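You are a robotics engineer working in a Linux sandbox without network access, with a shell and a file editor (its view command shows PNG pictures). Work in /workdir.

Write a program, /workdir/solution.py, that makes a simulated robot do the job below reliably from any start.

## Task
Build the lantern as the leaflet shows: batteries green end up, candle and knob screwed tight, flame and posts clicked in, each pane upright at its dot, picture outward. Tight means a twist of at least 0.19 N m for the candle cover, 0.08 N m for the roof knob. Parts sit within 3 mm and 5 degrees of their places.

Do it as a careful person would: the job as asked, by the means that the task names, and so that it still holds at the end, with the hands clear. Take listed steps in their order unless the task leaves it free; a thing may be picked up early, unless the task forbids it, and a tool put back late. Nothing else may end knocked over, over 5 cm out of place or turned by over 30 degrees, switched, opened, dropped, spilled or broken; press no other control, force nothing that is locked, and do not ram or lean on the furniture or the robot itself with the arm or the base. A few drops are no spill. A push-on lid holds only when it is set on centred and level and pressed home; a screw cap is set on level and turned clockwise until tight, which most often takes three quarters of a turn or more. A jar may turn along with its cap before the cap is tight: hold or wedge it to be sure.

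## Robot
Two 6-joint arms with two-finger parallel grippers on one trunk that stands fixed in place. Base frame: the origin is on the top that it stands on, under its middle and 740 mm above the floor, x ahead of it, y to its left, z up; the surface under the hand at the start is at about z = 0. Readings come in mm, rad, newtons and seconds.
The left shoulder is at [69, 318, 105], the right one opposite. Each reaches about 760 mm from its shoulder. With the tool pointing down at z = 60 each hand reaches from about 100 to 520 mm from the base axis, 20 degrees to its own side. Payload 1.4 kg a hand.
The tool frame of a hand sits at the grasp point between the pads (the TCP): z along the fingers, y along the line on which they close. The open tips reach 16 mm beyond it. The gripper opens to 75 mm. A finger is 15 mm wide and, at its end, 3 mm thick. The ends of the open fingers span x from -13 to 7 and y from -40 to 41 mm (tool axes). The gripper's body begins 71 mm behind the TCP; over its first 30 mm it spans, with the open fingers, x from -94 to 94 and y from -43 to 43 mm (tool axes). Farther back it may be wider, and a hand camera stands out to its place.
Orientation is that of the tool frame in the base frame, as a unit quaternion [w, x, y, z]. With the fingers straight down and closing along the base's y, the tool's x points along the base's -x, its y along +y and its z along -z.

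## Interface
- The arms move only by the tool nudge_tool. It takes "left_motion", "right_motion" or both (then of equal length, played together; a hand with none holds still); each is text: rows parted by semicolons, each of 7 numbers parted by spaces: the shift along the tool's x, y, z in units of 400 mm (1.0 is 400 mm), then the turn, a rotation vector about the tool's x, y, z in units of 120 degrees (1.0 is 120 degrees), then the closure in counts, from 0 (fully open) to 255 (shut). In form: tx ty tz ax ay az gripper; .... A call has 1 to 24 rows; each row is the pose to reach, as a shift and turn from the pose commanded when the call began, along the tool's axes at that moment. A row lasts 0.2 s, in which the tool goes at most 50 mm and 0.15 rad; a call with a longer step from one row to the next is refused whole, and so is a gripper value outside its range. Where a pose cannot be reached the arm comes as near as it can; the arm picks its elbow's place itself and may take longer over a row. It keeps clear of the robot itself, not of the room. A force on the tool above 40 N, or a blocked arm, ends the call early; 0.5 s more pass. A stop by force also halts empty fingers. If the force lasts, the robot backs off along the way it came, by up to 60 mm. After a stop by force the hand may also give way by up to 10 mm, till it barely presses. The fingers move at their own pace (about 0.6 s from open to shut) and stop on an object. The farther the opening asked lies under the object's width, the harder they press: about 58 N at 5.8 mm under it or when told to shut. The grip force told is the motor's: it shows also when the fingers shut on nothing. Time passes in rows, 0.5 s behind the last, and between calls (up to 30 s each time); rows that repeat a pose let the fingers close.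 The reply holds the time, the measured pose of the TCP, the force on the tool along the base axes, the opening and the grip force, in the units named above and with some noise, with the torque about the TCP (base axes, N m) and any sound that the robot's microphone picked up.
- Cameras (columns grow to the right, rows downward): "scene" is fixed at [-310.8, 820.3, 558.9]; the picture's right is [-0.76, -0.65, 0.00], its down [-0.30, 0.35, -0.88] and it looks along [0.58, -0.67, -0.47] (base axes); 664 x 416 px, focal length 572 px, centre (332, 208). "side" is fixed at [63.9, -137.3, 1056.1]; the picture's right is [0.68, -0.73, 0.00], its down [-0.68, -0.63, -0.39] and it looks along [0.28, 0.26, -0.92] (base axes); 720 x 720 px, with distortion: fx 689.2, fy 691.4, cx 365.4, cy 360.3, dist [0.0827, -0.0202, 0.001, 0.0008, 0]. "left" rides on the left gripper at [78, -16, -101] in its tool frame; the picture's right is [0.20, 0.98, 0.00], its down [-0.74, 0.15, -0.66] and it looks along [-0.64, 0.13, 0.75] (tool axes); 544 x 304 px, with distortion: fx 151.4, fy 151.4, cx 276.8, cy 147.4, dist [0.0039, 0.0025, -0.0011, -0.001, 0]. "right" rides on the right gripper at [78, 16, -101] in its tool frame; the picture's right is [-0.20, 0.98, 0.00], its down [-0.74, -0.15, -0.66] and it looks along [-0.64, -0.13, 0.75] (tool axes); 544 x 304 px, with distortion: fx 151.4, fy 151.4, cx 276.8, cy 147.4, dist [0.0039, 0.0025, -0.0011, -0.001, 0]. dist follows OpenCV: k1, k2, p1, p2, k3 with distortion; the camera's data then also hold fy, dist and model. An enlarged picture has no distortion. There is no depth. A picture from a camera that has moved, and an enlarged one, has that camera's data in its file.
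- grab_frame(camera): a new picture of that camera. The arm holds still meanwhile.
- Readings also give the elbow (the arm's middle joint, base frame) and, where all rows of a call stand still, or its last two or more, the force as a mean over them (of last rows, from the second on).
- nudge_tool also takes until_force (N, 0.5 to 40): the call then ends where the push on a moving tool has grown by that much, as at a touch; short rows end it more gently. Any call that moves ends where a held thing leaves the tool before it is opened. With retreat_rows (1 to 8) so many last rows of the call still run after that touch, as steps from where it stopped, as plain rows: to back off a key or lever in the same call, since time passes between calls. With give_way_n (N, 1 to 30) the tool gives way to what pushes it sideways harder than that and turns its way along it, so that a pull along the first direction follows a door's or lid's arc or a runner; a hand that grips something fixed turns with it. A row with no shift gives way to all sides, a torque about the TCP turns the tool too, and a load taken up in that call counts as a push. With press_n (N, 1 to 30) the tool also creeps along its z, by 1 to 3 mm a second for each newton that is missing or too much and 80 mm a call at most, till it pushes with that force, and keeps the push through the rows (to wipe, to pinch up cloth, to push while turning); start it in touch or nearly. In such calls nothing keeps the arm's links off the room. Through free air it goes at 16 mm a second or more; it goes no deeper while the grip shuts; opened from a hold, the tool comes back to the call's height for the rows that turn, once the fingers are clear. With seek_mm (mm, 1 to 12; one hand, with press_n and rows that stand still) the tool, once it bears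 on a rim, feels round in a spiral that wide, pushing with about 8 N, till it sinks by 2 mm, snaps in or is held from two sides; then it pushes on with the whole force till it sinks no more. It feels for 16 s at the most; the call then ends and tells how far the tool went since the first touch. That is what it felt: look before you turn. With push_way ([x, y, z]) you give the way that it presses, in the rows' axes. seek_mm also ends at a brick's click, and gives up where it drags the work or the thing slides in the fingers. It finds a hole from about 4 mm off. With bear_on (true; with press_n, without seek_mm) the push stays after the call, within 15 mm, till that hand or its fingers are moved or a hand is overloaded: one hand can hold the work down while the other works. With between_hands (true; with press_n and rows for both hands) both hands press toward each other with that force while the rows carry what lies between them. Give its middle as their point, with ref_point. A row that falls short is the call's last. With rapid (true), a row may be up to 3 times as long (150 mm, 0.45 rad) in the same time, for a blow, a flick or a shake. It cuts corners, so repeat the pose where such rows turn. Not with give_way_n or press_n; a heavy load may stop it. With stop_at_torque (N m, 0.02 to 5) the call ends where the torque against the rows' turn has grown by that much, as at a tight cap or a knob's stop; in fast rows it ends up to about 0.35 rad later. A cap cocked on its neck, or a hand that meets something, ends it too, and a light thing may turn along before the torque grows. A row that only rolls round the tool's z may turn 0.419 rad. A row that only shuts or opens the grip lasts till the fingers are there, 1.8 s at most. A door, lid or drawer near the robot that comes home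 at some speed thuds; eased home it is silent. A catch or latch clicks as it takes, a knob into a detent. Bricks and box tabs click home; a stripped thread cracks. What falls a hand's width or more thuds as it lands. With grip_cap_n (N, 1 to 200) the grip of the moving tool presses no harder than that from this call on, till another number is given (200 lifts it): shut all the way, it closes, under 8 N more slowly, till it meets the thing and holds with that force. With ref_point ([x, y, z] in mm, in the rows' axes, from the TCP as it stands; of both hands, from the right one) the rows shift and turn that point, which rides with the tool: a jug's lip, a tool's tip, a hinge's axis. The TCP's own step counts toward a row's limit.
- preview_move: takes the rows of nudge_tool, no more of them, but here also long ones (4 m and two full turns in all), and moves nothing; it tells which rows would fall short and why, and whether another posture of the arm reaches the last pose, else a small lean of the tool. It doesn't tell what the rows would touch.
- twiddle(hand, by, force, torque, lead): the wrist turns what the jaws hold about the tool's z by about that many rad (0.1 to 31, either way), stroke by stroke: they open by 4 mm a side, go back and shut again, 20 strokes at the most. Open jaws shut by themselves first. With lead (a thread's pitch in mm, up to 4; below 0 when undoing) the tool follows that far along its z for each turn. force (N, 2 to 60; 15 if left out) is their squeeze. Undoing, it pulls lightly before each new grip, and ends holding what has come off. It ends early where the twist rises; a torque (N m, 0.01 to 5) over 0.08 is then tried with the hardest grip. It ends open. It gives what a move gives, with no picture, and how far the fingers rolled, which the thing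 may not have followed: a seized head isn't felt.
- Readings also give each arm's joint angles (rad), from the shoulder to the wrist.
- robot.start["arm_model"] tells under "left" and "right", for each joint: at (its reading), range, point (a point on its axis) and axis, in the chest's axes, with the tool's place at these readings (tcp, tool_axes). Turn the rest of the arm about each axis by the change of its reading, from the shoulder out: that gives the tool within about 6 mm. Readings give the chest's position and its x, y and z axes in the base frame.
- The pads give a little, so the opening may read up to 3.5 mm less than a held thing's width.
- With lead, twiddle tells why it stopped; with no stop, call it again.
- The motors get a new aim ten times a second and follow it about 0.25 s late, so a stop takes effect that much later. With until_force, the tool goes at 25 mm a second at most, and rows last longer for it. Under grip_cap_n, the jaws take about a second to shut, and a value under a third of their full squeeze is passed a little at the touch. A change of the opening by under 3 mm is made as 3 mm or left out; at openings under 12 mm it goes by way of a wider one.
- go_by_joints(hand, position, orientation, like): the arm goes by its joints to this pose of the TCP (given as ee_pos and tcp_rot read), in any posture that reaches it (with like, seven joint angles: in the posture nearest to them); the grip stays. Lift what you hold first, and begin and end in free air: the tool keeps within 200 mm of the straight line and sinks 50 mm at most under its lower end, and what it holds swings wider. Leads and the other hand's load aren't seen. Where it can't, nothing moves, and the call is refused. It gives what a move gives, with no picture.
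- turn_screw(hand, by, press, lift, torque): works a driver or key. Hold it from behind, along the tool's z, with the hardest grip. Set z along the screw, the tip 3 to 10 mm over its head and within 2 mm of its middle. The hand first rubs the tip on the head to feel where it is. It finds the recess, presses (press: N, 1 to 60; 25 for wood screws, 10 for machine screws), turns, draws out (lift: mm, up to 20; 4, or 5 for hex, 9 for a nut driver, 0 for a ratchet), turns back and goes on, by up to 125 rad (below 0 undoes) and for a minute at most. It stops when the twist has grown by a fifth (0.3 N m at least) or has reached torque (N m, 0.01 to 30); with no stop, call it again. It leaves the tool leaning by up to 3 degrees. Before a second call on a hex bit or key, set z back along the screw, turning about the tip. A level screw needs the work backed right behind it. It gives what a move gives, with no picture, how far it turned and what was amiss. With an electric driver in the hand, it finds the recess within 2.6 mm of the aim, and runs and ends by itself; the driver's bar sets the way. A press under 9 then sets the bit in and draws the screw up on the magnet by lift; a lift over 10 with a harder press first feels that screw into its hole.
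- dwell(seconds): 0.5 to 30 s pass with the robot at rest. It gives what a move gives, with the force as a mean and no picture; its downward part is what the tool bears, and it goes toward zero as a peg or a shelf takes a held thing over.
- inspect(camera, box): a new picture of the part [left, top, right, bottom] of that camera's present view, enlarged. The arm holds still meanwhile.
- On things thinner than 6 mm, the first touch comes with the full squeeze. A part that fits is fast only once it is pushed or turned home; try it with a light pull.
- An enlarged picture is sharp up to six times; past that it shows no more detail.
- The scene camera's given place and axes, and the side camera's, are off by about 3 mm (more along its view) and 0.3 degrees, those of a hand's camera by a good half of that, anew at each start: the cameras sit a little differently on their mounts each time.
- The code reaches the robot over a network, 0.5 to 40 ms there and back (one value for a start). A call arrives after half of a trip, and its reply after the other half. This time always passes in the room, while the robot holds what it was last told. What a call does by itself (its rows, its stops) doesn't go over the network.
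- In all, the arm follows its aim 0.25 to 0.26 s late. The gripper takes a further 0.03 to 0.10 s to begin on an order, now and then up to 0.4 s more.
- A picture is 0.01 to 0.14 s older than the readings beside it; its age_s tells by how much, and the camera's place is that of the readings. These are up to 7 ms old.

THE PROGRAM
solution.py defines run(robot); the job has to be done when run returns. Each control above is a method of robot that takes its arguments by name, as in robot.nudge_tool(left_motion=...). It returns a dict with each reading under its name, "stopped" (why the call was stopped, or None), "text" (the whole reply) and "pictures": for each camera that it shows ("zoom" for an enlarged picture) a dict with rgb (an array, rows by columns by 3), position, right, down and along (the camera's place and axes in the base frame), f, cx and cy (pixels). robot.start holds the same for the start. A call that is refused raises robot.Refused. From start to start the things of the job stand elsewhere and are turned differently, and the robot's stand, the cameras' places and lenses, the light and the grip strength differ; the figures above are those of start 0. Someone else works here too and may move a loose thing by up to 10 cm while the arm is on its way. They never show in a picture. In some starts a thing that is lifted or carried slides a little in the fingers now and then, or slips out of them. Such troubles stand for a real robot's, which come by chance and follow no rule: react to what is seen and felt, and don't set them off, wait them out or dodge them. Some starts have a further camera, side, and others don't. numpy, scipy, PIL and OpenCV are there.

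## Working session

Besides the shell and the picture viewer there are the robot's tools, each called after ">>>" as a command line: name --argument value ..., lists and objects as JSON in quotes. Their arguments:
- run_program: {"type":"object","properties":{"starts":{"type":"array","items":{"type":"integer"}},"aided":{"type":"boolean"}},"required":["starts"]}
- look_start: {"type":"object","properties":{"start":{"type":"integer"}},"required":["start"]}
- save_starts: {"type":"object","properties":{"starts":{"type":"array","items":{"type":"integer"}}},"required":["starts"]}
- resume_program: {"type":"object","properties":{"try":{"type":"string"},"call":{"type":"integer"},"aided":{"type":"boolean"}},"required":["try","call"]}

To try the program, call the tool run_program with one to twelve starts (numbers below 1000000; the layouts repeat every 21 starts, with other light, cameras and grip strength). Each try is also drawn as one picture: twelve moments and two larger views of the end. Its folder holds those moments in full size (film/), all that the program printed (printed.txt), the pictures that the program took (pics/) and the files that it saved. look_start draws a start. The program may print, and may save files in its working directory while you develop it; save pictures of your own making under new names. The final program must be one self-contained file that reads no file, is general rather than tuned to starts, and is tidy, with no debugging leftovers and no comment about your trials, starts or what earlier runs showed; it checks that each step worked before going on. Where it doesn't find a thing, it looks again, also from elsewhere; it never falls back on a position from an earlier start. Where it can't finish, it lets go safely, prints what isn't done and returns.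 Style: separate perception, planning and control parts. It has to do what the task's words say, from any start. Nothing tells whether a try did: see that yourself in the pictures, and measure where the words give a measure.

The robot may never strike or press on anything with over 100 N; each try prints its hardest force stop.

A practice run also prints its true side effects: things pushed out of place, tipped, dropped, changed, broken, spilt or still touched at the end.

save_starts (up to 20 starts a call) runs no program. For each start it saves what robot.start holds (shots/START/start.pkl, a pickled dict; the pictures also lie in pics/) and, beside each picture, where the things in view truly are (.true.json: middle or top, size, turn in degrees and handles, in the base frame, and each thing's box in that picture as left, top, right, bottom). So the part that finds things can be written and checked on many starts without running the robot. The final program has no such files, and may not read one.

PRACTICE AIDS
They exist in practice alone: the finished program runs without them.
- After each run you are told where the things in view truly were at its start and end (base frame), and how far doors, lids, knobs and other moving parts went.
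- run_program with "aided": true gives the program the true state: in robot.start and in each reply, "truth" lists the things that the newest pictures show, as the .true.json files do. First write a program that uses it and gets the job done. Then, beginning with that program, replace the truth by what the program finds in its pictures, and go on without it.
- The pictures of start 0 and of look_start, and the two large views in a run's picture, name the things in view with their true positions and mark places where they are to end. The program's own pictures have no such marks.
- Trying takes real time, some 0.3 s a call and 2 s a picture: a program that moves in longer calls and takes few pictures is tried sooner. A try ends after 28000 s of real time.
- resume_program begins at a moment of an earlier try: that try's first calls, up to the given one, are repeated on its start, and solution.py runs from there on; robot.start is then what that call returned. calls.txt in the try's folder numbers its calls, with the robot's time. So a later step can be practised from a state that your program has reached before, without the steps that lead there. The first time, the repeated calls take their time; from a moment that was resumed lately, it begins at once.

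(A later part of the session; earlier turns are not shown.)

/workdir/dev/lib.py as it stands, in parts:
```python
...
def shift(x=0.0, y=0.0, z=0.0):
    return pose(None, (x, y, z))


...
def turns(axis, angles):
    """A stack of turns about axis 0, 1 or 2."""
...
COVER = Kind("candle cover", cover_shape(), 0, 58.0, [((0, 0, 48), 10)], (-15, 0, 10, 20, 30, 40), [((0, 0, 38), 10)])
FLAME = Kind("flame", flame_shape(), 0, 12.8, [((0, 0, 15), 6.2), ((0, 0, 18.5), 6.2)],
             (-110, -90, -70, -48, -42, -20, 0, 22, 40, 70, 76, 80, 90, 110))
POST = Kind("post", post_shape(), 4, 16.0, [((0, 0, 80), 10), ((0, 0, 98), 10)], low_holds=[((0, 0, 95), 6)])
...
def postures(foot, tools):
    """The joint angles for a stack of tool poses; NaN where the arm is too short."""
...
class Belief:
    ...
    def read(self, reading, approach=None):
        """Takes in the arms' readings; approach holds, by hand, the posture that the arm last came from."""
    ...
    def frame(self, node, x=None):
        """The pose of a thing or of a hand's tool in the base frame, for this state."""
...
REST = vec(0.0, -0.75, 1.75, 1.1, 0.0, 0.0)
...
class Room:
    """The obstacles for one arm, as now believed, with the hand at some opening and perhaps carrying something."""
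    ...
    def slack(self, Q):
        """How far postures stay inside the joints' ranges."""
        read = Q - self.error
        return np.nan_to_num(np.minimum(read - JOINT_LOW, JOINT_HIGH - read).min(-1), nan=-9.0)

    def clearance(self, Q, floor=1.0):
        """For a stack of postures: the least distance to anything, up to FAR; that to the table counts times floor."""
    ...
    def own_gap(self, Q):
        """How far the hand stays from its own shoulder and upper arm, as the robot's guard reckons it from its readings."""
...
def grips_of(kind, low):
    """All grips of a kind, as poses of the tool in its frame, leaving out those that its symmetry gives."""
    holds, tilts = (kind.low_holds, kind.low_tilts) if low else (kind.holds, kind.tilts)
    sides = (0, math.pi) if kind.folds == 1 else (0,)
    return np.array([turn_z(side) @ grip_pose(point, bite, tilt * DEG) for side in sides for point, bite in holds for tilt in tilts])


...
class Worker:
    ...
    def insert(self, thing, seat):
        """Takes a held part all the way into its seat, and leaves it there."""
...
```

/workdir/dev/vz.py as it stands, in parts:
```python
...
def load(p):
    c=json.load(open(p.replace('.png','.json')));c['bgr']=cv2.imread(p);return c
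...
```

```bash
cd /workdir && cat src/i_plan.py | sed -n 1,265p
```

```text
# ============================================================================
# Planning: room to move, routes, grips and viewpoints
# ============================================================================

REST = vec(0.0, -0.75, 1.75, 1.1, 0.0, 0.0)

# Read postures of the left arm from which its camera overlooks the table; the right arm's are their mirror images.
SURVEY = np.array([(-0.4, -0.6, 1.8, 1.3, 0.3, -1.2), (-0.9, 0.1, 1.2, 1.2, 0.2, -1.7), (0.1, -0.1, 1.4, 1.3, -0.1, -1.5),
                   (0.7, 0.2, 0.7, 1.3, -0.1, -1.7), (1.4, -0.5, 2.0, 1.2, 0.8, -1.7)])


class Room:
    """The obstacles for one arm, as now believed, with the hand at some opening and perhaps carrying something."""

    FAR, BATCH = 45.0, 300

    def __init__(self, belief, hand, opening=None, load=None, ignore=(), other=None, extra=()):
        """load is (kind, pose in the tool's frame); other holds postures of the other arm (default: as it stands)."""
        self.foot = belief.foot(hand)
        self.error, self.wariness = belief.joint_error(hand), belief.wariness
        held = belief.held(hand)
        if load is None and held is not None and held not in ignore:
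            load = held.kind, held.local
        self.tool_balls = self.filled(hand, belief.opening[hand] if opening is None else opening, load)
        bodies = [(np.eye(4), solid) for solid in belief.fixtures] + list(extra)
        for thing in belief.things:
            if thing not in ignore and thing.parent not in HANDS:
                bodies += [(belief.frame(thing), solid) for solid in thing.kind.shape.solids]
        self.bodies = []
        for T, solid in bodies:
            corners = apply(T, solid.corners)
            self.bodies.append((solid.planes @ inverse(T), corners.min(0), corners.max(0)))
        mate = OTHER[hand]
        other = belief.posture(mate)[None] if other is None else np.reshape(other, (-1, 6))
        carried = belief.held(mate)
        balls = self.filled(mate, belief.opening[mate], carried and (carried.kind, carried.local))
        centres, radii = arm_balls(belief.foot(mate), other, balls)
        self.mate = centres.reshape(-1, 3), np.tile(radii, len(other))
        if len(other):
            self.mate = self.coarse(*self.mate)

    @staticmethod
    def filled(hand, opening, load):
        balls = hand_balls(hand, opening)
        if load:
            points = apply(load[1], load[0].points)
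            balls = np.vstack([np.column_stack([points, np.ones(len(points))]), balls])
        return balls

    @staticmethod
    def coarse(centres, radii):
        """Fewer, larger balls in place of the small ones."""
        small = radii < 14
        cells = np.unique(np.round(centres[small] / 24), axis=0) * 24
        return np.vstack([cells, centres[~small]]), np.concatenate([np.full(len(cells), 20.0), radii[~small]])

    def slack(self, Q):
        """How far postures stay inside the joints' ranges."""
        read = Q - self.error
        return np.nan_to_num(np.minimum(read - JOINT_LOW, JOINT_HIGH - read).min(-1), nan=-9.0)

    def clearance(self, Q, floor=1.0):
        """For a stack of postures: the least distance to anything, up to FAR; that to the table counts times floor."""
        Q = np.reshape(Q, (-1, 6))
        if len(Q) > self.BATCH:
            return np.concatenate([self.clearance(Q[at:at + self.BATCH], floor) for at in range(0, len(Q), self.BATCH)])
        centres, radii = arm_balls(self.foot, Q, self.tool_balls)
        fixed = len(LINK_BALLS[0]) + 1
        points, radii = centres[:, :-fixed].reshape(-1, 3), np.tile(radii[:-fixed], len(Q))
        gaps = np.minimum(self.gaps(points, radii), (points[:, 2] - radii) * floor).reshape(len(Q), -1)
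        gaps[:, 1 - len(LINK_BALLS[1]):] *= 3
        least, folded = gaps.min(1), Q[:, 2] > 1.4
        if folded.any():
            least[folded] = np.minimum(least[folded], self.own_gap(Q[folded]))
        return least

    def own_gap(self, Q):
        """How far the hand stays from its own shoulder and upper arm, as the robot's guard reckons it from its readings."""
        if len(Q) > self.BATCH:
            return np.concatenate([self.own_gap(Q[at:at + self.BATCH]) for at in range(0, len(Q), self.BATCH)])
        centres, radii = arm_balls(self.foot, Q - self.error, self.tool_balls)
        own, tool = len(LINK_BALLS[0]) + len(LINK_BALLS[1]), len(self.tool_balls)
        gaps = np.linalg.norm(centres[:, :tool, None] - centres[:, None, -own:], axis=-1) - radii[:tool, None] - radii[-own:]
        return gaps.min((1, 2)) + 3 - self.wariness

    def gaps(self, points, radii):
        """For each ball: the distance to the nearest body or to the other arm, up to FAR."""
        gaps, reach = np.full(len(points), self.FAR), radii + self.FAR
        top, bottom = points + reach[:, None], points - reach[:, None]
        extent = bottom.min(0), top.max(0)
        for planes, low, high in self.bodies:
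            if (extent[0] < high).all() and (extent[1] > low).all():
                near = np.flatnonzero((bottom[:, 2] < high[2]) & (bottom[:, 0] < high[0]) & (top[:, 0] > low[0]))
                near = near[(bottom[near, 1] < high[1]) & (top[near, 1] > low[1])]
                if len(near):
                    gaps[near] = np.minimum(gaps[near], (points[near] @ planes[:, :3].T + planes[:, 3]).max(1) - radii[near])
        others, sizes = self.mate
        near = ((others + sizes[:, None] > extent[0]) & (others - sizes[:, None] < extent[1])).all(1)
        if near.any():
            gaps = np.minimum(gaps, (cdist(points, others[near]) - sizes[near]).min(1) - radii - 10)
        return gaps


TRAVEL = vec(380, 380, 330, 230, 170, 110)


def travel(a, b):
    """About how far the hand goes between postures."""
    return np.linalg.norm((a - b) * TRAVEL, axis=-1)


def route(room, start, goal, margin=26.0):
    """Postures from start to goal whose straight joins keep clear; None if there are none."""
    ends = np.array([start, goal])
    floor = 0.36
    tight = room.clearance(ends, floor)

    def clear(Q):
        need = np.minimum(margin, (np.minimum(0.7 * tight, tight) - 1 + 0.16 * travel(Q[:, None], ends)).min(1))
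        return room.clearance(Q, floor) >= need

    def joined(a, b):
        Q = np.linspace(a, b, int(travel(a, b) / 14) + 3)[1:-1]
        return clear(Q[len(Q) // 8::4]).all() and clear(Q).all()

    if joined(start, goal):
        return ends
    rng = np.random.default_rng(0)
    lifts = [vec(0, -up, -bend, 0.6 * bend, 0, 0) for up in (0.12, 0.25, 0.45, 0.7) for bend in (-0.5 * up, 0, 0.7 * up)]
    nodes = [q + lift for q in (start, goal, (start + goal) / 2) for lift in lifts]
    nodes += [np.concatenate([q[:1], REST[1:4], q[4:]]) for q in ends]
    for spread in (0.0, 0.15, 0.35, 0.7):
        drawn = [nodes[k] + spread * rng.standard_normal(6) for k in rng.integers(len(nodes), size=50 if spread else 0)]
        drawn += [q + 0.4 * spread * rng.standard_normal(6) for q in ends for _ in range(12 if spread else 0)]
        Q = np.clip(nodes + drawn, JOINT_LOW + room.error + 0.03, JOINT_HIGH + room.error - 0.03)
        Q = np.vstack([ends, Q[clear(Q)]])
        cost, known = travel(Q[:, None], Q) + 40, set()
        for _ in range(260):
            distance, before = dijkstra(cost, indices=0, return_predecessors=True)
            if not np.isfinite(distance[1]):
                break
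            path = [1]
            while path[0]:
                path.insert(0, before[path[0]])
            steps = [step for step in zip(path, path[1:]) if step not in known]
            if not steps:
                return Q[path]
            if joined(*Q[list(steps[0])]):
                known.add(steps[0])
            else:
                cost[steps[0]] = cost[steps[0][::-1]] = 0
    return None


def grip_pose(point, bite, tilt):
    """The tool's pose in a part's frame; a positive tilt takes the camera's side down."""
    return shift(*point) @ turn_y(-tilt) @ DOWNWARD @ shift(*-pad_point(bite))


def lies(kind, T):
    """Whether a thing at T lies low on the table."""
    return T[2, 3] < 9 if kind is FRAME else tilt_of(T) > 0.7


def grips_of(kind, low):
    """All grips of a kind, as poses of the tool in its frame, leaving out those that its symmetry gives."""
    holds, tilts = (kind.low_holds, kind.low_tilts) if low else (kind.holds, kind.tilts)
    sides = (0, math.pi) if kind.folds == 1 else (0,)
    return np.array([turn_z(side) @ grip_pose(point, bite, tilt * DEG) for side in sides for point, bite in holds for tilt in tilts])


def grips_for(belief, thing):
    """The grips in which a thing can be carried from where it is."""
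    if thing.parent in HANDS:
        return inverse(thing.local)[None]
    return grips_of(thing.kind, lies(thing.kind, belief.frame(thing)))


def likenesses(kind):
    """The turns about its z that leave a kind alike."""
    count = kind.folds or 24
    return turns(2, np.arange(count) * 2 * math.pi / count)


def levelled(kind, T):
    """The same pose, but with a lying round thing rolled so that its y is level."""
    return along(T[:3, 2], T[:3, 3], UP) if kind.folds == 0 and tilt_of(T) > 0.7 else T


def raised(foot, tools, heights, straight=16.0):
    """Tool poses higher up; close to the arm's foot they slant away from it beyond the straight part."""
    tools, heights = np.array(tools), np.asarray(heights, float)[..., None]
    out, across = (tools[..., :3, 3] - foot[:3, 3]) * (1, 1, 0), tools[..., :3, 1]
    slant = unit(out) * np.clip((130 - np.linalg.norm(out, axis=-1, keepdims=True)) / 80, 0, 0.7)
    slant -= across * (slant * across).sum(-1, keepdims=True)
    tools[..., :3, 3] += heights * UP + np.maximum(heights - straight, 0) * slant
    return tools


RISKY = 25.0


def rate(room, tools, straight, lift=0.0, least=1.5, push=0.0):
    """The cost of working at each tool pose: the tool has to rise so far straight up, and to the lift with a lean at most.

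    It also has to push down with so many newtons. A pose with a little less room than the least is RISKY: a last resort.
    """
    shape, top = np.shape(tools)[:-2], raised(room.foot, tools, np.maximum(lift, straight), straight)
    stack = np.array([postures(room.foot, shift(0, 0, share * straight) @ tools) for share in (0, 0.5, 1)])
    slack = room.slack(stack).min(0)
    cost = np.full(len(slack), np.inf)
    able = np.flatnonzero((slack > 0.05) & (stack[:, :, 2].min(0) > 0.5))
    if len(able):
        Q, above = stack[0, able], eased_postures(room.foot, top.reshape(-1, 4, 4)[able], room.error)
        gap = np.where(room.slack(above) > 0.02, room.clearance(Q), -np.inf)
        free, pushing = gap > least - 2, Q + bends(room.foot, Q, np.reshape(tools, (-1, 4, 4))[able, :3, 3], push)
        if free.any():
            gap[free] = np.minimum(gap[free], room.clearance(above[free]))
        if free.any() and push:
            gap[free] = np.minimum(gap[free], room.own_gap(pushing[free]))
        comfort = 2 * np.maximum(1 - slack[able] / 0.25, 0) ** 2 + np.maximum(1 - room.slack(above) / 0.25, 0) ** 2
        comfort += 6 * np.maximum(-room.slack(pushing), 0)
        comfort += 0.25 * Q[:, 4] ** 2 + 0.08 * Q[:, 5] ** 2 + 1.5 * np.maximum(1.1 - Q[:, 2], 0) ** 2
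        comfort += 2 * np.maximum(1 - (stack[:, able, 2].min(0) - 0.5) / 0.25, 0) ** 2
        comfort += 3 * np.maximum(1 - (gap - least) / 9, 0) ** 2 + (gap < least) * (RISKY + 8 * (least - gap.clip(-9, 9)))
        cost[able] = np.where(gap > least - 2, comfort, np.inf)
    return cost.reshape(shape)


VIEW_POSTURES = np.random.default_rng(2).uniform((-1.9, -0.7, 0.6, -1.35, -1.25, -1.8), (1.9, 1.3, 2.7, 1.35, 1.25, 1.8), (70000, 6))


def viewpoint(eyes, hand, points, wish, room, screens=((), ()), ignore=(), margin=30.0):
    """A posture from which a hand's camera sees the points; wish(offsets of the eye) gives the cost of each place.

    screens holds further balls that block the view.
    """
    belief, lens = eyes.belief, eyes.lenses[hand]
    now = belief.posture(hand)
    Q = np.vstack([now, VIEW_POSTURES])
    mount = inverse(belief.frame(hand)) @ eyes.eye(hand)
    cameras = link_frames(room.foot, Q)[-1] @ mount
    middle = np.mean(points, axis=0)
    local = np.einsum("nji,nj->ni", cameras[:, :3, :3], middle - cameras[:, :3, 3])
    cost = wish(cameras[:, :3, 3] - middle) + travel(Q, now) / 900 + 0.8 * (1 - unit(local)[:, 2]) + 0.25
    cost[0] -= 0.45
    order = np.flatnonzero(lens.inside(lens.project(local), 35))
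    order = order[np.argsort(cost[order])[:900]]
    own = [(inverse(mount) @ shift(0, side * FULL_OPENING / 2, 0), FINGER_KINDS[side].shape.solids, 9.0) for side in (-1, 1)]
    order = order[~hidden(local[order], own + [(inverse(mount), PALM, 12.0)])]
    things = [(belief.frame(t), t.kind.shape.solids) for t in belief.things if t.parent not in HANDS and t not in ignore]
    for point in points:
        bodies = [(shift(*-point) @ T, solids, 1.0) for T, solids in things]
        balls = np.reshape(screens[0], (-1, 3)) - point, np.asarray(screens[1], float)
        cost[order] += 3.0 / len(points) * hidden(cameras[order, :3, 3] - point, bodies, balls)
    order = order[np.argsort(cost[order])]
    for at in range(0, len(order), 60):
        batch = order[at:at + 60]
        free = room.clearance(Q[batch]) >= margin
        if free.any():
            return Q[batch[free][0]]
    return None
```

```bash
cd /workdir && dev/ls 045_start177 2500 | sed -n 4p; awk '/third battery$/,/=== t1557/' runs/045_start177/log.txt | sed -n 45,110p | cut -c1-230
```

```text
 plan candle cover [('pick', 0.1)] ['right' '10'] miss [-1.6 -0.5 0.2] aim [1.03 5.92] aim [0.39 3.] down 0 [0.52 -3.61] aim [0.07 5.44] down 0 [0.53 -4.76] screw [2.1 2.07 0.05 4.21] screw [0.2 0.19 0.12 3.92] screw [0.2 0.19 0.1 3.87] screw [0.2 0.19 0.09 3.76] screw [0.2 0.19 0.11 3.63] screw [0.2 0.2 0.13 3.63] screw [0.2 0.18 0.07 3.54] screw [0.2 0.19 0.01 3.38] screw [0.2 0.19 0.11 3.34] screw [0.2 0.19 0.07 3.22] screw [0.2 0.19 0.11 3.11] screw [0.2 0.18 0.05 3.06] screw [0.2 0.19 0.12 3.01] screw [0.2 0.18 0.07 2.85] screw [0.2 0.18 0.06 2.81] screw [0.2 0.17 0.07 2.64] screw [0.2 0.19 0.12 2.58] screw [0.2 0.18 0.06 2.52] screw [0.2 0.19 0.07 2.42] screw [0.2 0.18 0.08 2.33] screw [0.2 0.19 0.1 2.28] screw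 [0.2 0.19 0.11 2.18] screw [0.2 0.18 0.07 2.06] screw [0.2 0.18 0.07 2.03] screw [0.2 0.19 0.09 1.91] screw [0.2 0.18 0.08 1.8] screw [0.2 0.19 0.08 1.76] screw [0.2 0.18 0.06 1.71] screw [0.2 0.18 0.06 1.61] screw [0.2 0.18 0.05 1.48] screw [0.2 0.19 0.05 1.44] screw [0.2 0.18 0.08 1.35] screw [0.2 0.19 0.1 1.15] screw [0.2 0.18 0.1 1.13] screw [0.2 0.19 0.16 1.1] screw [0.2 0.19 0.11 0.97] screw [0.2 0.19 0.06 0.89] screw [0.2 0.19 0.09 0.79] screw [0.2 0.18 0.2 0.65] screw [0.2 0.16 0.36 0.63] screw [0.2 0.14 0.47 0.52] screw [0.2 0. 0.56 0.54] DONE candle cover [0.05 0.56]=== t1557 c2268 candle cover
     screw [2.1  2.07 0.05 4.21]
  c261 t203.0 nudge_tool right rows1  pos [193.8, -143.2, 81.2] F [-0.3, -1.4, -1.4] M [0.09, -0.13, 0.06] w 56.4 50.8  
  c262 t203.7 nudge_tool right rows1  pos [194.9, -143.0, 81.0] F [1.0, 0.5, 0.1] M [0.0, -0.04, 0.01] w 75.2 0.1  
  v0263_077 left f732 candle cover:0.93 base:0.96 n [98, 91] chi 7.5
  v0264_078 right f359 candle cover:0.94 base:0.98 n [95, 59] chi 0.7
  c265 t205.0 nudge_tool right rows3  pos [190.5, -142.1, 79.4] F [-0.3, -0.5, -0.4] M [0.0, -0.01, 0.01] w 75.2 0.0  
  c266 t206.4 nudge_tool right rows1  pos [190.7, -141.9, 79.4] F [-0.1, -1.0, 0.1] M [0.2, -0.06, -0.01] w 56.4 51.1  
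  c267 t207.2 nudge_tool right rows1  pos [190.3, -141.6, 79.5] F [0.3, -0.7, 0.0] M [0.16, 0.06, 0.01] w 56.4 51.0  
  c268 t208.1 nudge_tool right rows1  pos [190.2, -141.3, 79.4] F [0.6, 0.2, -0.3] M [-0.02, 0.0, 0.05] w 75.2 0.0  
  v0269_079 left f725 candle cover:0.93 base:0.96 n [98, 92] chi 0.8
  v0270_080 right f359 candle cover:0.88 base:0.98 n [95, 61] chi 0.7
  c271 t209.1 nudge_tool right rows1  pos [190.6, -141.8, 79.4] F [-1.4, -0.6, -1.2] M [0.04, -0.01, -0.04] w 75.2 0.1  
  c272 t210.5 nudge_tool right rows1  pos [191.1, -141.8, 79.3] F [-0.1, 1.2, -0.9] M [-0.13, -0.01, -0.05] w 56.4 51.1  
  c273 t211.2 nudge_tool right rows1  pos [190.3, -141.2, 79.4] F [2.0, -0.2, -0.2] M [0.02, 0.12, 0.04] w 56.4 50.4  
  c274 t212.2 nudge_tool right rows1  pos [190.4, -141.4, 79.4] F [0.1, -1.5, 0.3] M [0.01, -0.01, -0.01] w 75.2 0.0  
  v0275_081 left f725 candle cover:0.92 base:0.96 n [98, 92] chi 0.2
  v0276_082 right f359 candle cover:0.87 base:0.98 n [95, 60] chi 0.3
  c277 t213.1 nudge_tool right rows1  pos [190.7, -141.8, 79.3] F [-0.6, 0.8, -0.3] M [-0.01, 0.0, -0.02] w 75.2 0.0  
  c278 t214.5 nudge_tool right rows1  pos [190.5, -141.3, 79.7] F [-0.3, 1.1, 0.4] M [0.0, -0.01, -0.01] w 56.4 50.6  
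  c279 t215.3 nudge_tool right rows1  pos [190.5, -141.3, 79.7] F [-0.6, 0.2, 0.5] M [0.04, 0.0, -0.03] w 56.4 51.1  
  c280 t216.2 nudge_tool right rows1  pos [190.4, -141.2, 79.6] F [0.0, -0.6, -0.2] M [-0.02, -0.02, 0.05] w 75.2 0.0  
  v0281_083 left f725 candle cover:0.93 base:0.95 n [98, 92] chi 0.2
  v0282_084 right f361 candle cover:0.87 base:1.00 n [95, 59] chi 0.4
  c283 t217.2 nudge_tool right rows1  pos [190.8, -141.4, 79.6] F [4.4, 1.5, 1.5] M [0.05, 0.07, 0.06] w 75.2 0.0  
  c284 t218.7 nudge_tool right rows1  pos [191.0, -141.4, 79.4] F [-0.9, 0.5, 0.0] M [-0.16, 0.14, -0.01] w 56.4 50.6  
  c285 t219.4 nudge_tool right rows1  pos [191.4, -141.4, 79.4] F [0.2, 1.2, 0.9] M [-0.05, 0.11, -0.09] w 56.4 50.6  
  c286 t220.3 nudge_tool right rows1  pos [190.8, -141.2, 79.3] F [0.1, -0.7, -0.1] M [0.02, -0.01, -0.02] w 75.2 0.1  
  v0287_085 left f725 candle cover:0.89 base:0.91 n [98, 92] chi 0.2
  v0288_086 right f361 candle cover:0.87 base:0.98 n [95, 58] chi 2.2
  c289 t221.3 nudge_tool right rows1  pos [190.8, -141.3, 79.3] F [0.6, -0.7, 0.0] M [-0.03, 0.01, 0.03] w 75.2 0.1  
  c290 t222.7 nudge_tool right rows1  pos [191.2, -141.4, 78.9] F [-0.7, -0.3, -0.3] M [0.08, -0.21, -0.03] w 56.4 50.7  
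  c291 t223.5 nudge_tool right rows1  pos [191.2, -141.4, 78.9] F [-0.5, -0.9, 0.2] M [0.08, -0.14, -0.02] w 56.4 50.7  
  c292 t224.4 nudge_tool right rows1  pos [191.6, -141.3, 78.7] F [-0.7, 0.1, -0.6] M [-0.01, 0.01, -0.01] w 75.2 0.1  
  v0293_087 left f725 candle cover:0.90 base:0.95 n [98, 92] chi 0.1
  v0294_088 right f361 candle cover:0.87 base:1.00 n [95, 58] chi 0.4
  c295 t225.3 nudge_tool right rows1  pos [191.2, -141.6, 79.0] F [-0.4, -0.5, -0.8] M [0.03, -0.06, 0.01] w 75.2 0.1  
  c296 t226.8 nudge_tool right rows1  pos [191.0, -142.0, 79.2] F [-0.2, 0.4, -0.5] M [-0.15, 0.16, -0.06] w 56.4 51.0  
  c297 t227.5 nudge_tool right rows1  pos [191.7, -142.0, 78.9] F [-0.4, 2.1, 1.8] M [-0.15, 0.23, -0.07] w 56.4 50.7  
  c298 t228.5 nudge_tool right rows1  pos [191.3, -141.9, 79.0] F [0.6, -0.4, 0.6] M [-0.01, 0.03, -0.01] w 75.2 0.0  
  v0299_089 left f725 candle cover:0.92 base:0.96 n [98, 92] chi 0.6
  v0300_090 right f358 candle cover:0.87 base:0.98 n [95, 59] chi 0.9
  c301 t229.4 nudge_tool right rows1  pos [191.5, -142.2, 79.3] F [-0.3, -0.3, -0.4] M [0.02, 0.01, -0.03] w 75.2 0.0  
  c302 t230.8 nudge_tool right rows1  pos [191.5, -142.2, 79.2] F [-0.7, -0.9, 0.3] M [0.08, -0.17, -0.03] w 56.4 50.9  
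  c303 t231.6 nudge_tool right rows1  pos [191.5, -142.2, 79.2] F [-0.7, -0.5, -0.1] M [0.08, -0.15, -0.04] w 56.4 50.7  
  c304 t232.5 nudge_tool right rows1  pos [191.5, -141.6, 79.1] F [-0.9, -1.4, -0.4] M [0.01, 0.02, -0.02] w 75.2 0.0  
  v0305_091 left f725 candle cover:0.90 base:0.93 n [98, 92] chi 0.2
  v0306_092 right f361 candle cover:0.87 base:0.98 n [95, 57] chi 1.1
  c307 t233.4 nudge_tool right rows1  pos [190.6, -142.2, 79.3] F [0.6, 0.8, -1.2] M [0.03, 0.01, 0.03] w 75.2 0.0  
  c308 t234.9 nudge_tool right rows1  pos [190.9, -141.7, 79.3] F [0.7, 0.1, 0.3] M [-0.08, 0.11, 0.0] w 56.4 50.8  
  c309 t235.6 nudge_tool right rows1  pos [190.9, -141.7, 79.3] F [0.5, 0.0, 0.7] M [-0.1, 0.12, -0.06] w 56.4 50.8  
  c310 t236.6 nudge_tool right rows1  pos [191.0, -141.8, 79.3] F [-0.4, 0.2, -1.0] M [-0.03, -0.02, -0.03] w 75.2 0.0  
  v0311_093 left f725 candle cover:0.90 base:0.95 n [98, 92] chi 0.2
  v0312_094 right f359 candle cover:0.87 base:0.98 n [95, 58] chi 0.2
  c313 t237.5 nudge_tool right rows1  pos [191.0, -141.8, 79.3] F [0.0, 0.1, -0.2] M [-0.01, 0.01, 0.05] w 75.2 0.1  
  c314 t238.9 nudge_tool right rows1  pos [190.3, -141.8, 79.3] F [-0.6, -1.0, -0.1] M [0.17, -0.14, 0.02] w 56.4 50.7  
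  c315 t239.7 nudge_tool right rows1  pos [190.4, -141.7, 79.2] F [0.7, -1.1, 0.2] M [0.11, -0.08, -0.03] w 56.4 51.0  
  c316 t240.6 nudge_tool right rows1  pos [190.5, -141.9, 79.3] F [-1.3, -0.5, 0.2] M [0.04, 0.01, -0.02] w 75.2 0.0  
  v0317_095 left f725 candle cover:0.93 base:0.95 n [98, 92] chi 0.6
  v0318_096 right f361 candle cover:0.89 base:1.00 n [95, 58] chi 0.2
  c319 t241.5 nudge_tool right rows1  pos [190.5, -141.9, 79.3] F [0.3, -0.2, 0.1] M [-0.01, 0.02, -0.02] w 75.2 0.0  
  c320 t243.0 nudge_tool right rows1  pos [190.4, -141.9, 79.3] F [1.1, -0.4, 0.4] M [-0.04, 0.02, -0.03] w 56.4 50.5  
  c321 t243.7 nudge_tool right rows1  pos [190.5, -141.9, 79.3] F [-0.1, 0.1, 0.6] M [0.05, -0.02, -0.01] w 56.4 51.0  
  c322 t244.7 nudge_tool right rows1  pos [190.5, -142.0, 79.3] F [0.2, 0.0, 0.1] M [-0.01, 0.05, -0.02] w 75.2 0.3  
  v0323_097 left f725 candle cover:0.94 base:0.95 n [98, 92] chi 0.2
  v0324_098 right f359 candle cover:0.88 base:0.98 n [95, 58] chi 0.1
  c325 t245.6 nudge_tool right rows1  pos [190.3, -142.4, 79.4] F [-0.4, -1.4, -0.9] M [0.0, -0.02, -0.03] w 75.2 0.0  
```

```bash
cd /workdir && mkdir -p /tmp/w && cat > /tmp/w/a177.py <<'E'
import sys;sys.path.insert(0,'/workdir/dev')
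import os;os.chdir('/tmp/w')
import lib,harness,numpy as np
from lib import *
belief,seat=harness.load('/workdir/runs/045_start177/cp/2376.pkl')
cover=[t for t in belief.things if t.kind is COVER][0]
print(belief.frame(cover)[:3,3])
room=Room(belief,'right',75,ignore=[t for t in belief.things if t.kind in (COVER,FLAME,POST)],other=REST)
T=shift(195,-146,28)
for g in grips_of(COVER,False)[1:4]:
    tools=T@turns(2,np.arange(63)*0.1)@g
    Q=postures(room.foot,tools)
    print('slack',room.slack(Q).round(2).tolist());print('own',room.own_gap(np.nan_to_num(Q)).round().tolist());print('clear',room.clearance(np.nan_to_num(Q)).round().tolist());print()
E
python /tmp/w/a177.py; python - <<'E'
import glob,re,numpy as np
for f in sorted(glob.glob('/workdir/runs/04[5]_*/log.txt')+glob.glob('/workdir/runs/036_*/log.txt')):
    t=open(f).read()
    if 'plan knob' not in t: continue
    k=t[t.index('plan knob'):]
    s=[float(m) for m in re.findall(r'screw \[\s*([\d.]+)',k)]
    print(f.split('/')[3],len(s),np.round(np.percentile(s[:-5],[25,50,75]),1),k.count('again'))
E
```

```text
[263.3  -90.49  24.09]
slack [0.4, 0.41, 0.41, 0.41, 0.41, 0.41, 0.41, 0.41, 0.41, 0.41, 0.41, 0.41, 0.41, 0.41, 0.41, 0.41, 0.41, 0.4, 0.4, 0.4, 0.4, 0.4, 0.4, 0.39, 0.39, 0.39, 0.39, 0.38, 0.31, 0.21, 0.1, -0.01, -0.12, -0.23, -0.35, -0.47, -0.58, -0.71, -0.83, -0.95, -1.09, -0.97, -0.85, -0.73, -0.61, -0.49, -0.37, -0.25, -0.14, -0.03, 0.08, 0.18, 0.29, 0.38, 0.39, 0.39, 0.39, 0.4, 0.4, 0.4, 0.4, 0.4, 0.4]
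own [111.0, 115.0, 108.0, 98.0, 90.0, 82.0, 74.0, 68.0, 63.0, 59.0, 57.0, 57.0, 58.0, 61.0, 65.0, 71.0, 78.0, 86.0, 94.0, 103.0, 101.0, 99.0, 97.0, 96.0, 95.0, 94.0, 92.0, 88.0, 82.0, 74.0, 67.0, 61.0, 56.0, 52.0, 50.0, 50.0, 51.0, 54.0, 58.0, 64.0, 65.0, 65.0, 61.0, 56.0, 53.0, 51.0, 51.0, 53.0, 56.0, 60.0, 66.0, 73.0, 81.0, 88.0, 93.0, 96.0, 97.0, 98.0, 99.0, 100.0, 102.0, 105.0, 108.0]
clear [19.0, 19.0, 22.0, 26.0, 27.0, 27.0, 33.0, 35.0, 34.0, 35.0, 35.0, 30.0, 27.0, 27.0, 26.0, 22.0, 19.0, 19.0, 19.0, 19.0, 19.0, 21.0, 23.0, 24.0, 25.0, 25.0, 25.0, 25.0, 27.0, 27.0, 30.0, 33.0, 36.0, 40.0, 41.0, 41.0, 41.0, 41.0, 41.0, 41.0, 41.0, 41.0, 41.0, 41.0, 39.0, 35.0, 32.0, 28.0, 27.0, 27.0, 27.0, 27.0, 26.0, 25.0, 25.0, 25.0, 25.0, 24.0, 23.0, 20.0, 19.0, 19.0, 19.0]

slack [0.49, 0.5, 0.51, 0.52, 0.53, 0.54, 0.54, 0.55, 0.55, 0.55, 0.54, 0.54, 0.54, 0.53, 0.52, 0.51, 0.5, 0.49, 0.48, 0.46, 0.45, 0.43, 0.41, 0.4, 0.38, 0.36, 0.35, 0.27, 0.17, 0.07, -0.04, -0.14, -0.24, -0.35, -0.45, -0.55, -0.66, -0.76, -0.86, -0.97, -1.09, -0.99, -0.89, -0.78, -0.68, -0.58, -0.47, -0.37, -0.26, -0.16, -0.06, 0.04, 0.15, 0.25, 0.35, 0.37, 0.39, 0.4, 0.42, 0.44, 0.45, 0.47, 0.48]
own [104.0, 108.0, 100.0, 91.0, 81.0, 73.0, 64.0, 57.0, 50.0, 46.0, 44.0, 44.0, 46.0, 51.0, 57.0, 65.0, 73.0, 81.0, 91.0, 99.0, 97.0, 95.0, 95.0, 94.0, 95.0, 95.0, 94.0, 90.0, 85.0, 79.0, 73.0, 68.0, 65.0, 62.0, 61.0, 62.0, 64.0, 67.0, 71.0, 77.0, 82.0, 79.0, 73.0, 69.0, 65.0, 63.0, 62.0, 63.0, 65.0, 68.0, 72.0, 78.0, 84.0, 90.0, 94.0, 97.0, 97.0, 96.0, 96.0, 97.0, 98.0, 100.0, 102.0]
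clear [24.0, 24.0, 25.0, 30.0, 32.0, 33.0, 38.0, 40.0, 40.0, 40.0, 40.0, 36.0, 33.0, 33.0, 30.0, 26.0, 24.0, 24.0, 23.0, 23.0, 22.0, 23.0, 23.0, 24.0, 25.0, 25.0, 24.0, 24.0, 25.0, 26.0, 27.0, 30.0, 34.0, 37.0, 40.0, 40.0, 40.0, 40.0, 40.0, 40.0, 40.0, 39.0, 40.0, 40.0, 39.0, 35.0, 33.0, 30.0, 27.0, 26.0, 26.0, 26.0, 25.0, 24.0, 24.0, 25.0, 25.0, 24.0, 23.0, 23.0, 22.0, 22.0, 24.0]

slack [0.57, 0.59, 0.61, 0.63, 0.65, 0.66, 0.67, 0.68, 0.68, 0.68, 0.68, 0.67, 0.66, 0.65, 0.63, 0.61, 0.59, 0.56, 0.54, 0.51, 0.48, 0.44, 0.41, 0.38, 0.35, 0.32, 0.23, 0.12, 0.02, -0.08, -0.17, -0.27, -0.36, -0.45, -0.55, -0.63, -0.72, -0.81, -0.9, -0.98, -1.09, -1.01, -0.92, -0.83, -0.75, -0.66, -0.57, -0.48, -0.39, -0.29, -0.2, -0.1, 0.0, 0.1, 0.2, 0.31, 0.36, 0.39, 0.42, 0.45, 0.49, 0.52, 0.55]
own [98.0, 100.0, 88.0, 76.0, 65.0, 55.0, 45.0, 37.0, 30.0, 26.0, 24.0, 24.0, 27.0, 33.0, 40.0, 49.0, 59.0, 70.0, 82.0, 94.0, 93.0, 92.0, 92.0, 93.0, 95.0, 96.0, 96.0, 94.0, 90.0, 85.0, 81.0, 78.0, 76.0, 75.0, 75.0, 76.0, 79.0, 82.0, 86.0, 92.0, 96.0, 94.0, 88.0, 84.0, 80.0, 77.0, 75.0, 75.0, 75.0, 77.0, 80.0, 84.0, 88.0, 93.0, 96.0, 97.0, 97.0, 95.0, 94.0, 93.0, 94.0, 95.0, 96.0]
clear [28.0, 28.0, 30.0, 35.0, 37.0, 39.0, 39.0, 37.0, 30.0, 26.0, 24.0, 24.0, 27.0, 33.0, 34.0, 31.0, 28.0, 28.0, 26.0, 24.0, 24.0, 24.0, 24.0, 24.0, 24.0, 24.0, 24.0, 23.0, 23.0, 24.0, 24.0, 26.0, 29.0, 32.0, 34.0, 39.0, 39.0, 39.0, 39.0, 39.0, 32.0, 23.0, 19.0, 20.0, 20.0, 21.0, 22.0, 22.0, 29.0, 25.0, 24.0, 24.0, 24.0, 23.0, 24.0, 24.0, 24.0, 24.0, 24.0, 24.0, 24.0, 24.0, 27.0]

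036_start150 36 [0.5 1.8 1.9] 0
036_start153 30 [0.9 1.8 1.8] 0
036_start156 40 [0.5 1.2 1.7] 0
036_start157 32 [0.8 1.7 1.7] 0
036_start158 32 [0.5 1.8 1.9] 0
036_start163 36 [0.5 1.6 1.7] 0
036_start165 37 [0.5 1.5 1.6] 0
036_start168 32 [0.5 1.9 1.9] 0
036_start170 35 [0.6 1.6 1.6] 0
036_start173 33 [0.7 1.7 1.7] 0
036_start182 37 [0.5 1.5 1.5] 0
036_start197 34 [0.5 1.7 1.8] 0
045_start174 35 [0.5 1.8 1.9] 0
045_start177 33 [0.5 1.8 1.8] 0
045_start178 37 [0.5 1.7 1.7] 0
045_start179 48 [0.8 1.  1.1] 0
045_start183 31 [0.5 1.9 1.9] 0
045_start184 34 [0.7 1.6 1.7] 0
045_start185 48 [0.2 0.2 1.8] 0
045_start186 35 [0.6 1.6 1.6] 0
045_start187 35 [0.5 1.7 1.7] 0
045_start189 30 [0.9 1.9 1.9] 0
```

```bash
cd /workdir && awk '/third battery$/,/=== t1557/' runs/045_start177/log.txt | sed -n 12,46p | cut -c1-200; ls runs/045_start177; sed -n 255,262p runs/045_start177/calls.txt | cut -c1-300
```

```text
     miss [-1.6 -0.5  0.2]
  c234 t177.6 nudge_tool right rows1  pos [251.4, -572.8, 52.3] F [0.6, -0.7, 1.1] M [0.02, 0.04, -0.01] w 56.4 50.6  
  c235 t179.1 nudge_tool right rows5  pos [252.9, -572.4, 88.6] F [-2.2, 4.8, -3.3] M [-0.05, -0.06, -0.03] w 56.4 50.9  
  v0236_062 right f313 candle cover:0.84 n [80] chi 0.1
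  c237 t183.4 nudge_tool right rows18  pos [194.1, -147.0, 141.5] F [-0.1, -0.9, 0.6] M [-0.03, 0.02, 0.03] w 56.4 51.0  
  v0238_063 right f300 candle cover:0.68 base:0.97 n [80, 123] chi 0.4
  c239 t186.6 nudge_tool left rows11  pos [137.1, 34.6, 122.4] F [-0.1, -0.3, 0.5] M [0.02, -0.03, 0.07] w 75.2 0.0  
  v0240_064 left f601 candle cover:0.87 base:0.96 n [62, 139] chi 2.1
  c241 t187.6 nudge_tool right rows2  pos [192.8, -146.5, 133.4] F [-0.9, -3.7, -2.5] M [0.04, 0.0, 0.02] w 56.4 50.4  
  v0242_065 right f314 candle cover:0.66 base:0.96 n [79, 113] chi 0.8
  v0243_066 left f629 candle cover:0.87 base:0.91 n [62, 139] chi 2.2
     aim [1.03 5.92]
  c244 t188.9 nudge_tool right rows2  pos [192.8, -146.3, 130.5] F [-0.5, -1.3, -0.4] M [-0.01, 0.01, 0.02] w 56.4 50.1  
  v0245_067 right f317 candle cover:0.71 base:0.96 n [79, 117] chi 0.3
  v0246_068 left f628 candle cover:0.89 base:0.95 n [62, 139] chi 0.8
     aim [0.39 3.  ]
  c247 t190.8 nudge_tool right rows6  pos [193.0, -147.0, 124.2] F [0.1, -0.3, -0.3] M [-0.01, 0.0, 0.0] w 56.4 50.3  
  v0248_069 right f324 candle cover:0.77 base:0.94 n [79, 113] chi 0.3
  v0249_070 left f647 candle cover:0.93 base:0.91 n [60, 139] chi 0.5
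     down 0 [ 0.52 -3.61]
  c250 t192.9 nudge_tool right rows7  pos [192.5, -146.5, 100.1] F [0.2, 1.1, 0.5] M [-0.03, -0.01, -0.03] w 56.4 49.8  
  c251 t193.7 nudge_tool right rows1  pos [192.5, -146.9, 96.3] F [-0.3, -0.3, 0.4] M [0.0, 0.03, -0.03] w 56.4 50.3  
  v0252_071 right f346 candle cover:0.72 base:0.95 n [80, 81] chi 0.5
  v0253_072 left f726 candle cover:0.95 base:0.91 n [56, 95] chi 0.3
     aim [0.07 5.44]
  c254 t196.0 nudge_tool right rows8  pos [192.7, -146.5, 86.0] F [-0.5, 0.3, 0.0] M [0.01, 0.03, -0.02] w 56.4 50.3  
  v0255_073 right f346 candle cover:0.72 base:0.96 n [80, 74] chi 0.1
  v0256_074 left f732 candle cover:0.89 base:0.97 n [55, 98] chi 0.7
     down 0 [ 0.53 -4.76]
  c257 t197.3 nudge_tool right rows3  pos [192.5, -147.0, 81.5] F [0.8, 1.5, 9.1] M [-0.32, 0.13, -0.05] w 56.4 51.0  
  c258 t202.1 nudge_tool right rows21  pos [194.2, -143.8, 80.8] F [0.5, -0.3, 3.6] M [0.36, -0.49, 0.05] w 56.4 50.7  
  v0259_075 left f696 candle cover:0.93 base:0.94 n [76, 93] chi 2.4
  v0260_076 right f347 candle cover:0.91 base:1.00 n [80, 69] chi 1.2
     screw [2.1  2.07 0.05 4.21]
  c261 t203.0 nudge_tool right rows1  pos [193.8, -143.2, 81.2] F [-0.3, -1.4, -1.4] M [0.09, -0.13, 0.06] w 56.4 50.8  
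calls.txt
cp
dbg
film
film.png
log.txt
pics
printed.txt
solution.py
255 196.0 s inspect
256 196.1 s inspect
257 197.3 s nudge_tool
258 202.1 s nudge_tool
259 202.1 s inspect
260 202.2 s inspect
261 203.0 s nudge_tool
262 203.7 s nudge_tool
```

```bash
cd /workdir && cat /tmp/w/mont.py; python /tmp/w/mont.py 045_start177 259 260 263 264
```

```text
import sys,glob,cv2,numpy as np
run=sys.argv[1];fs=[]
for c in sys.argv[2:]:
    fs+=sorted(glob.glob(f'/workdir/runs/{run}/dbg/{int(c):04d}_*.jpg'))[:1]
ims=[]
for f in fs:
    im=cv2.imread(f);s=min(420/im.shape[1],330/im.shape[0]);im=cv2.resize(im,None,fx=s,fy=s,interpolation=cv2.INTER_AREA)
    c=np.zeros((330,420,3),np.uint8);c[:im.shape[0],:im.shape[1]]=im;cv2.putText(c,f[-12:-4],(5,15),0,.5,(0,255,255));ims.append(c)
while len(ims)%3: ims.append(np.zeros_like(ims[0]))
cv2.imwrite('/workdir/view/m.png',np.vstack([np.hstack(ims[i:i+3]) for i in range(0,len(ims),3)]))
```

View /workdir/view/m.png

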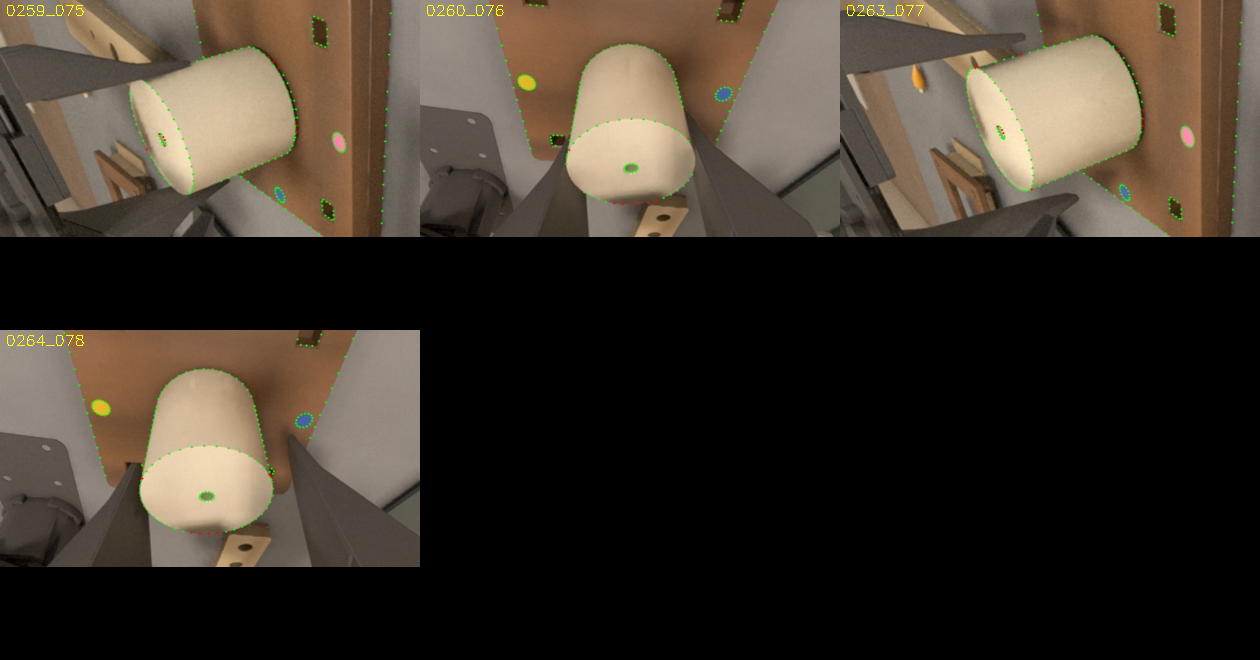

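```bash
cd /workdir && dev/ls 045_start185 2500 | tail -2; echo; dev/ls 045_start177 2500 | sed -n 12,15p; echo; dev/ls 045_start179 1500 | sed -n 5,6p; echo; dev/ls 045_start184 1500 | grep -A1 TROUBLE; echo;  dev/ls 045_start174 1500 | grep -A1 TROUBLE
```

```text
=== END t1144 c1220


 plan fish pane [('slide', 1.8), ('pick', 32.2)] miss [0.4 1.5 0.1] slid [0.76 0.03] plan fish pane [('pick', 0.7)] ['left' '34'] jolted unsettle fish pane 0.47 0.97 21.35 43.52 miss [-0.5 1.4 -0.9] jolted jolt fish pane 0.57 0.75 30.80 40.53 aim [9.56 2.96] jolted shake post 0.47 0.80 185.48 207.20 jolted shake fish pane 0.20 0.75 123.94 192.26 aim [8.76 1.93] jolted shake post 0.25 0.81 167.25 198.08 jolted jolt post 0.25 0.88 167.25 201.59 aim [8.85 4.16] jolted shake post 0.52 0.82 174.77 203.73 jolted shake post 0.06 0.84 43.88 168.03 aim [8.84 3.33] jolted shake post 0.10 0.83 92.79 202.38 jolted jolt post 0.10 0.83 92.79 212.55 aim [9.02 0.63] TROUBLE fish pane Trouble('the fish pane cannot be brought over its seat')aim:2574 < enter:2580 < insert:2639 < advance:3023 < complete:2972=== CP 2608 t1916 trouble
 plan fish pane [('straighten', 0.0), ('slide', 2.0)] jolted jolt fish pane 0.58 0.90 28.59 45.46 plan fish pane [('straighten', 0.1), ('slide', 3.2)] jolted shake base 0.08 0.75 85.91 181.07 jolted jolt base 0.08 0.92 85.91 196.79 jolted jolt fish pane 0.19 0.63 129.55 138.55 aim [8.69 1.96] aim [4.14 6.44] aim [4.34 2.36] aim [2.8 5.3] down 0 [2.03 6.99] down 4 [1.91 6.85] down 8 [1.89 6.39] aim [5.86 8.11] aim [3.71 -0.25] aim [2.65 0.91] aim [0.86 4.82] down 0 [2.3 -1.56] aim [3.87 1.76] aim [1.47 3.99] down 0 [2.27 -2.02] down 4 [2.53 -1.87] aim [1.15 4.39] down 0 [2.27 -1.84] down 4 [2.43 -1.89] aim [2.07 3.93] aim [0.36 4.97] down 0 [2.52 -1.64] aim [1.2 5.02] down 0 [2.95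 -1.74] aim [1.66 4.87] aim [2.31 1.71] aim [0.57 4.24] down 0 [1.23 6.38] down 4 [1.3 6.33] down 8 [0.77 6.22] aim [2.19 5.93] aim [1.8 5.94] aim [1.67 6.15] down 0 [1.73 6.3] down 4 [1.76 6.34] down 8 [1.32 6.09] TROUBLE fish pane Trouble('the fish pane does not go in')enter:2593 < insert:2639 < advance:3023 < complete:2972=== CP 2744 t2026 trouble
 aim [1.74 4.78] aim [1.6 5.72] down 0 [1.1 6.46] down 4 [1.04 6.71] down 8 [1.36 6.83] aim [1.21 6.08] down 0 [1.39 6.43] down 4 [1.21 6.53] down 8 [1.11 6.42] aim [1.78 0.12] aim [2.09 -1.18] aim [2.33 6.14] aim [0.49 5.48] down 0 [2.46 6.74] aim [1.55 5.89] aim [1.35 5.43] down 0 [1.17 6.75] down 4 [1.26 6.54] down 8 [1.11 6.19] aim [1.13 5.47] down 0 [1.39 6.52] down 4 [1.36 6.17] down 8 [1.13 5.86] aim [0.96 1.41] down 0 [2.03 -2.16] down 4 [2.13 -2.19] down 8 [2.05 -2.28] aim [2.6 -2.66] aim [1.96 1.87] aim [1.33 4.] down 0 [2.73 -1.43] aim [1.87 2.14] aim [1.25 3.17] jolted shake post 0.51 0.66 178.91 185.92 down 0 [1.33 -2.05] down 4 [1.48 -2.05] down 8 [1.46 -2.19] TROUBLE fish pane Trouble('the fish pane does not go in')enter:2593 < insert:2639 < advance:3023 < complete:2972=== CP 2858 t2113 trouble
 plan fish pane [('slide', 2.5), ('straighten', 0.0), ('insert', 25.3)] jolted jolt fish pane 0.26 0.93 139.36 176.76 aim [17.44 5.4] aim [3.11 2.49] aim [1.83 -2.23] aim [1.47 -0.04] down 0 [0.65 -7.74] jolted jolt fish pane 0.66 0.85 117.89 125.38 lower [3.27 67.8] lower [1.33 37.41] lower [0.78 9.1] push 3 [1.04 -0.04] 1 DONE fish pane [0.23 -0.21]=== t2146 c2898 fish pane

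 plan flame [('shift_over', 10.3)] ['left' '90'] miss [-0.3 -0.2 0.8] plan flame [('pick', 4.2), ('slide', 4.7), ('shift_over', 10.1)] ['right' '80'] TROUBLE flame Lost('lost sight of the flame')check:2370 < straddle:2454 < grasp:2470 < pick:2496 < advance:3041 < complete:2972=== CP 433 t343 trouble
 plan flame [('slide', 5.2), ('pick', 4.7), ('shift_over', 10.4)] plan flame [('pick', 4.7), ('slide', 5.2), ('shift_over', 10.4)] ['left' '80'] miss [-0.4 0.4 0.1] aim [0.92 4.] aim [0.2 2.39] down 0 [0.2 0.4] down 4 [0.42 -0.24] down 8 [1.04 -1.47] push 12 [0.5 5.2] 1 push 20 [0.6 3.96] 1 push 27 [0.82 0.29] True 1 DONE flame [0.3 0.62]=== t417 c513 flame

 plan flame [('shift_over', 10.4), ('pick', 40.9), ('slide', 41.3)] ['right' '90'] TROUBLE flame Lost('lost sight of the flame')check:2370 < straddle:2454 < grasp:2470 < pick:2496 < shift_over:2704 < advance:3041 < complete:2972=== CP 349 t280 trouble
 plan flame [('shift_over', 10.4), ('pick', 40.8), ('slide', 41.2)] ['right' '90'] miss [0.7 0.4 -0.] plan flame [('pick', 4.2), ('slide', 4.7), ('shift_over', 10.0)] ['right' '80'] miss [0.6 0. 1.] aim [1.06 6.19] aim [0.2 3.72] down 0 [0.39 0.58] down 4 [0.16 -0.39] down 8 [0.15 -1.24] push 12 [0.15 5.06] 2 push 20 [0.5 0.45] True 2 DONE flame [0.19 0.75]=== t376 c434 flame
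--
 plan top frame [('pick', 0.2)] ['left' '32'] miss [-4.6 -1.9 -4.] TROUBLE top frame Trouble('the fingers do not come down round the top frame')straddle:2467 < grasp:2470 < pick:2496 < advance:3041 < complete:2972=== CP 844 t766 trouble
 plan top frame [('pick', 0.4)] ['left' '32'] miss [-1.4 -1.1 -1.3] aim [1.95 4.04] aim [0.33 2.88] down 0 [0.45 -3.8] push 3 [0.26 0.95] 0 DONE top frame [0.29 0.2]=== t797 c879 top frame

 plan roof [('pick', 0.8)] ['left' '32'] miss [-0.8 1. -0.1] TROUBLE roof Dropped('lost sight of the roof')feel_loads:2234 < play:2224 < play:69 < follow:2261 < go:2275 < reach:2440 < approach:2552 < insert:2634 < advance:3023 < complete:2972=== CP 840 t784 trouble
 plan roof [('pick', 2.0)] ['left' '22'] miss [-0.5 -0.4 -0.6] aim [2.08 5.07] aim [0.98 3.49] down 0 [0.72 -4.86] push 3 [0.75 0.93] 1 DONE roof [0.52 0.13]=== t827 c899 roof
```

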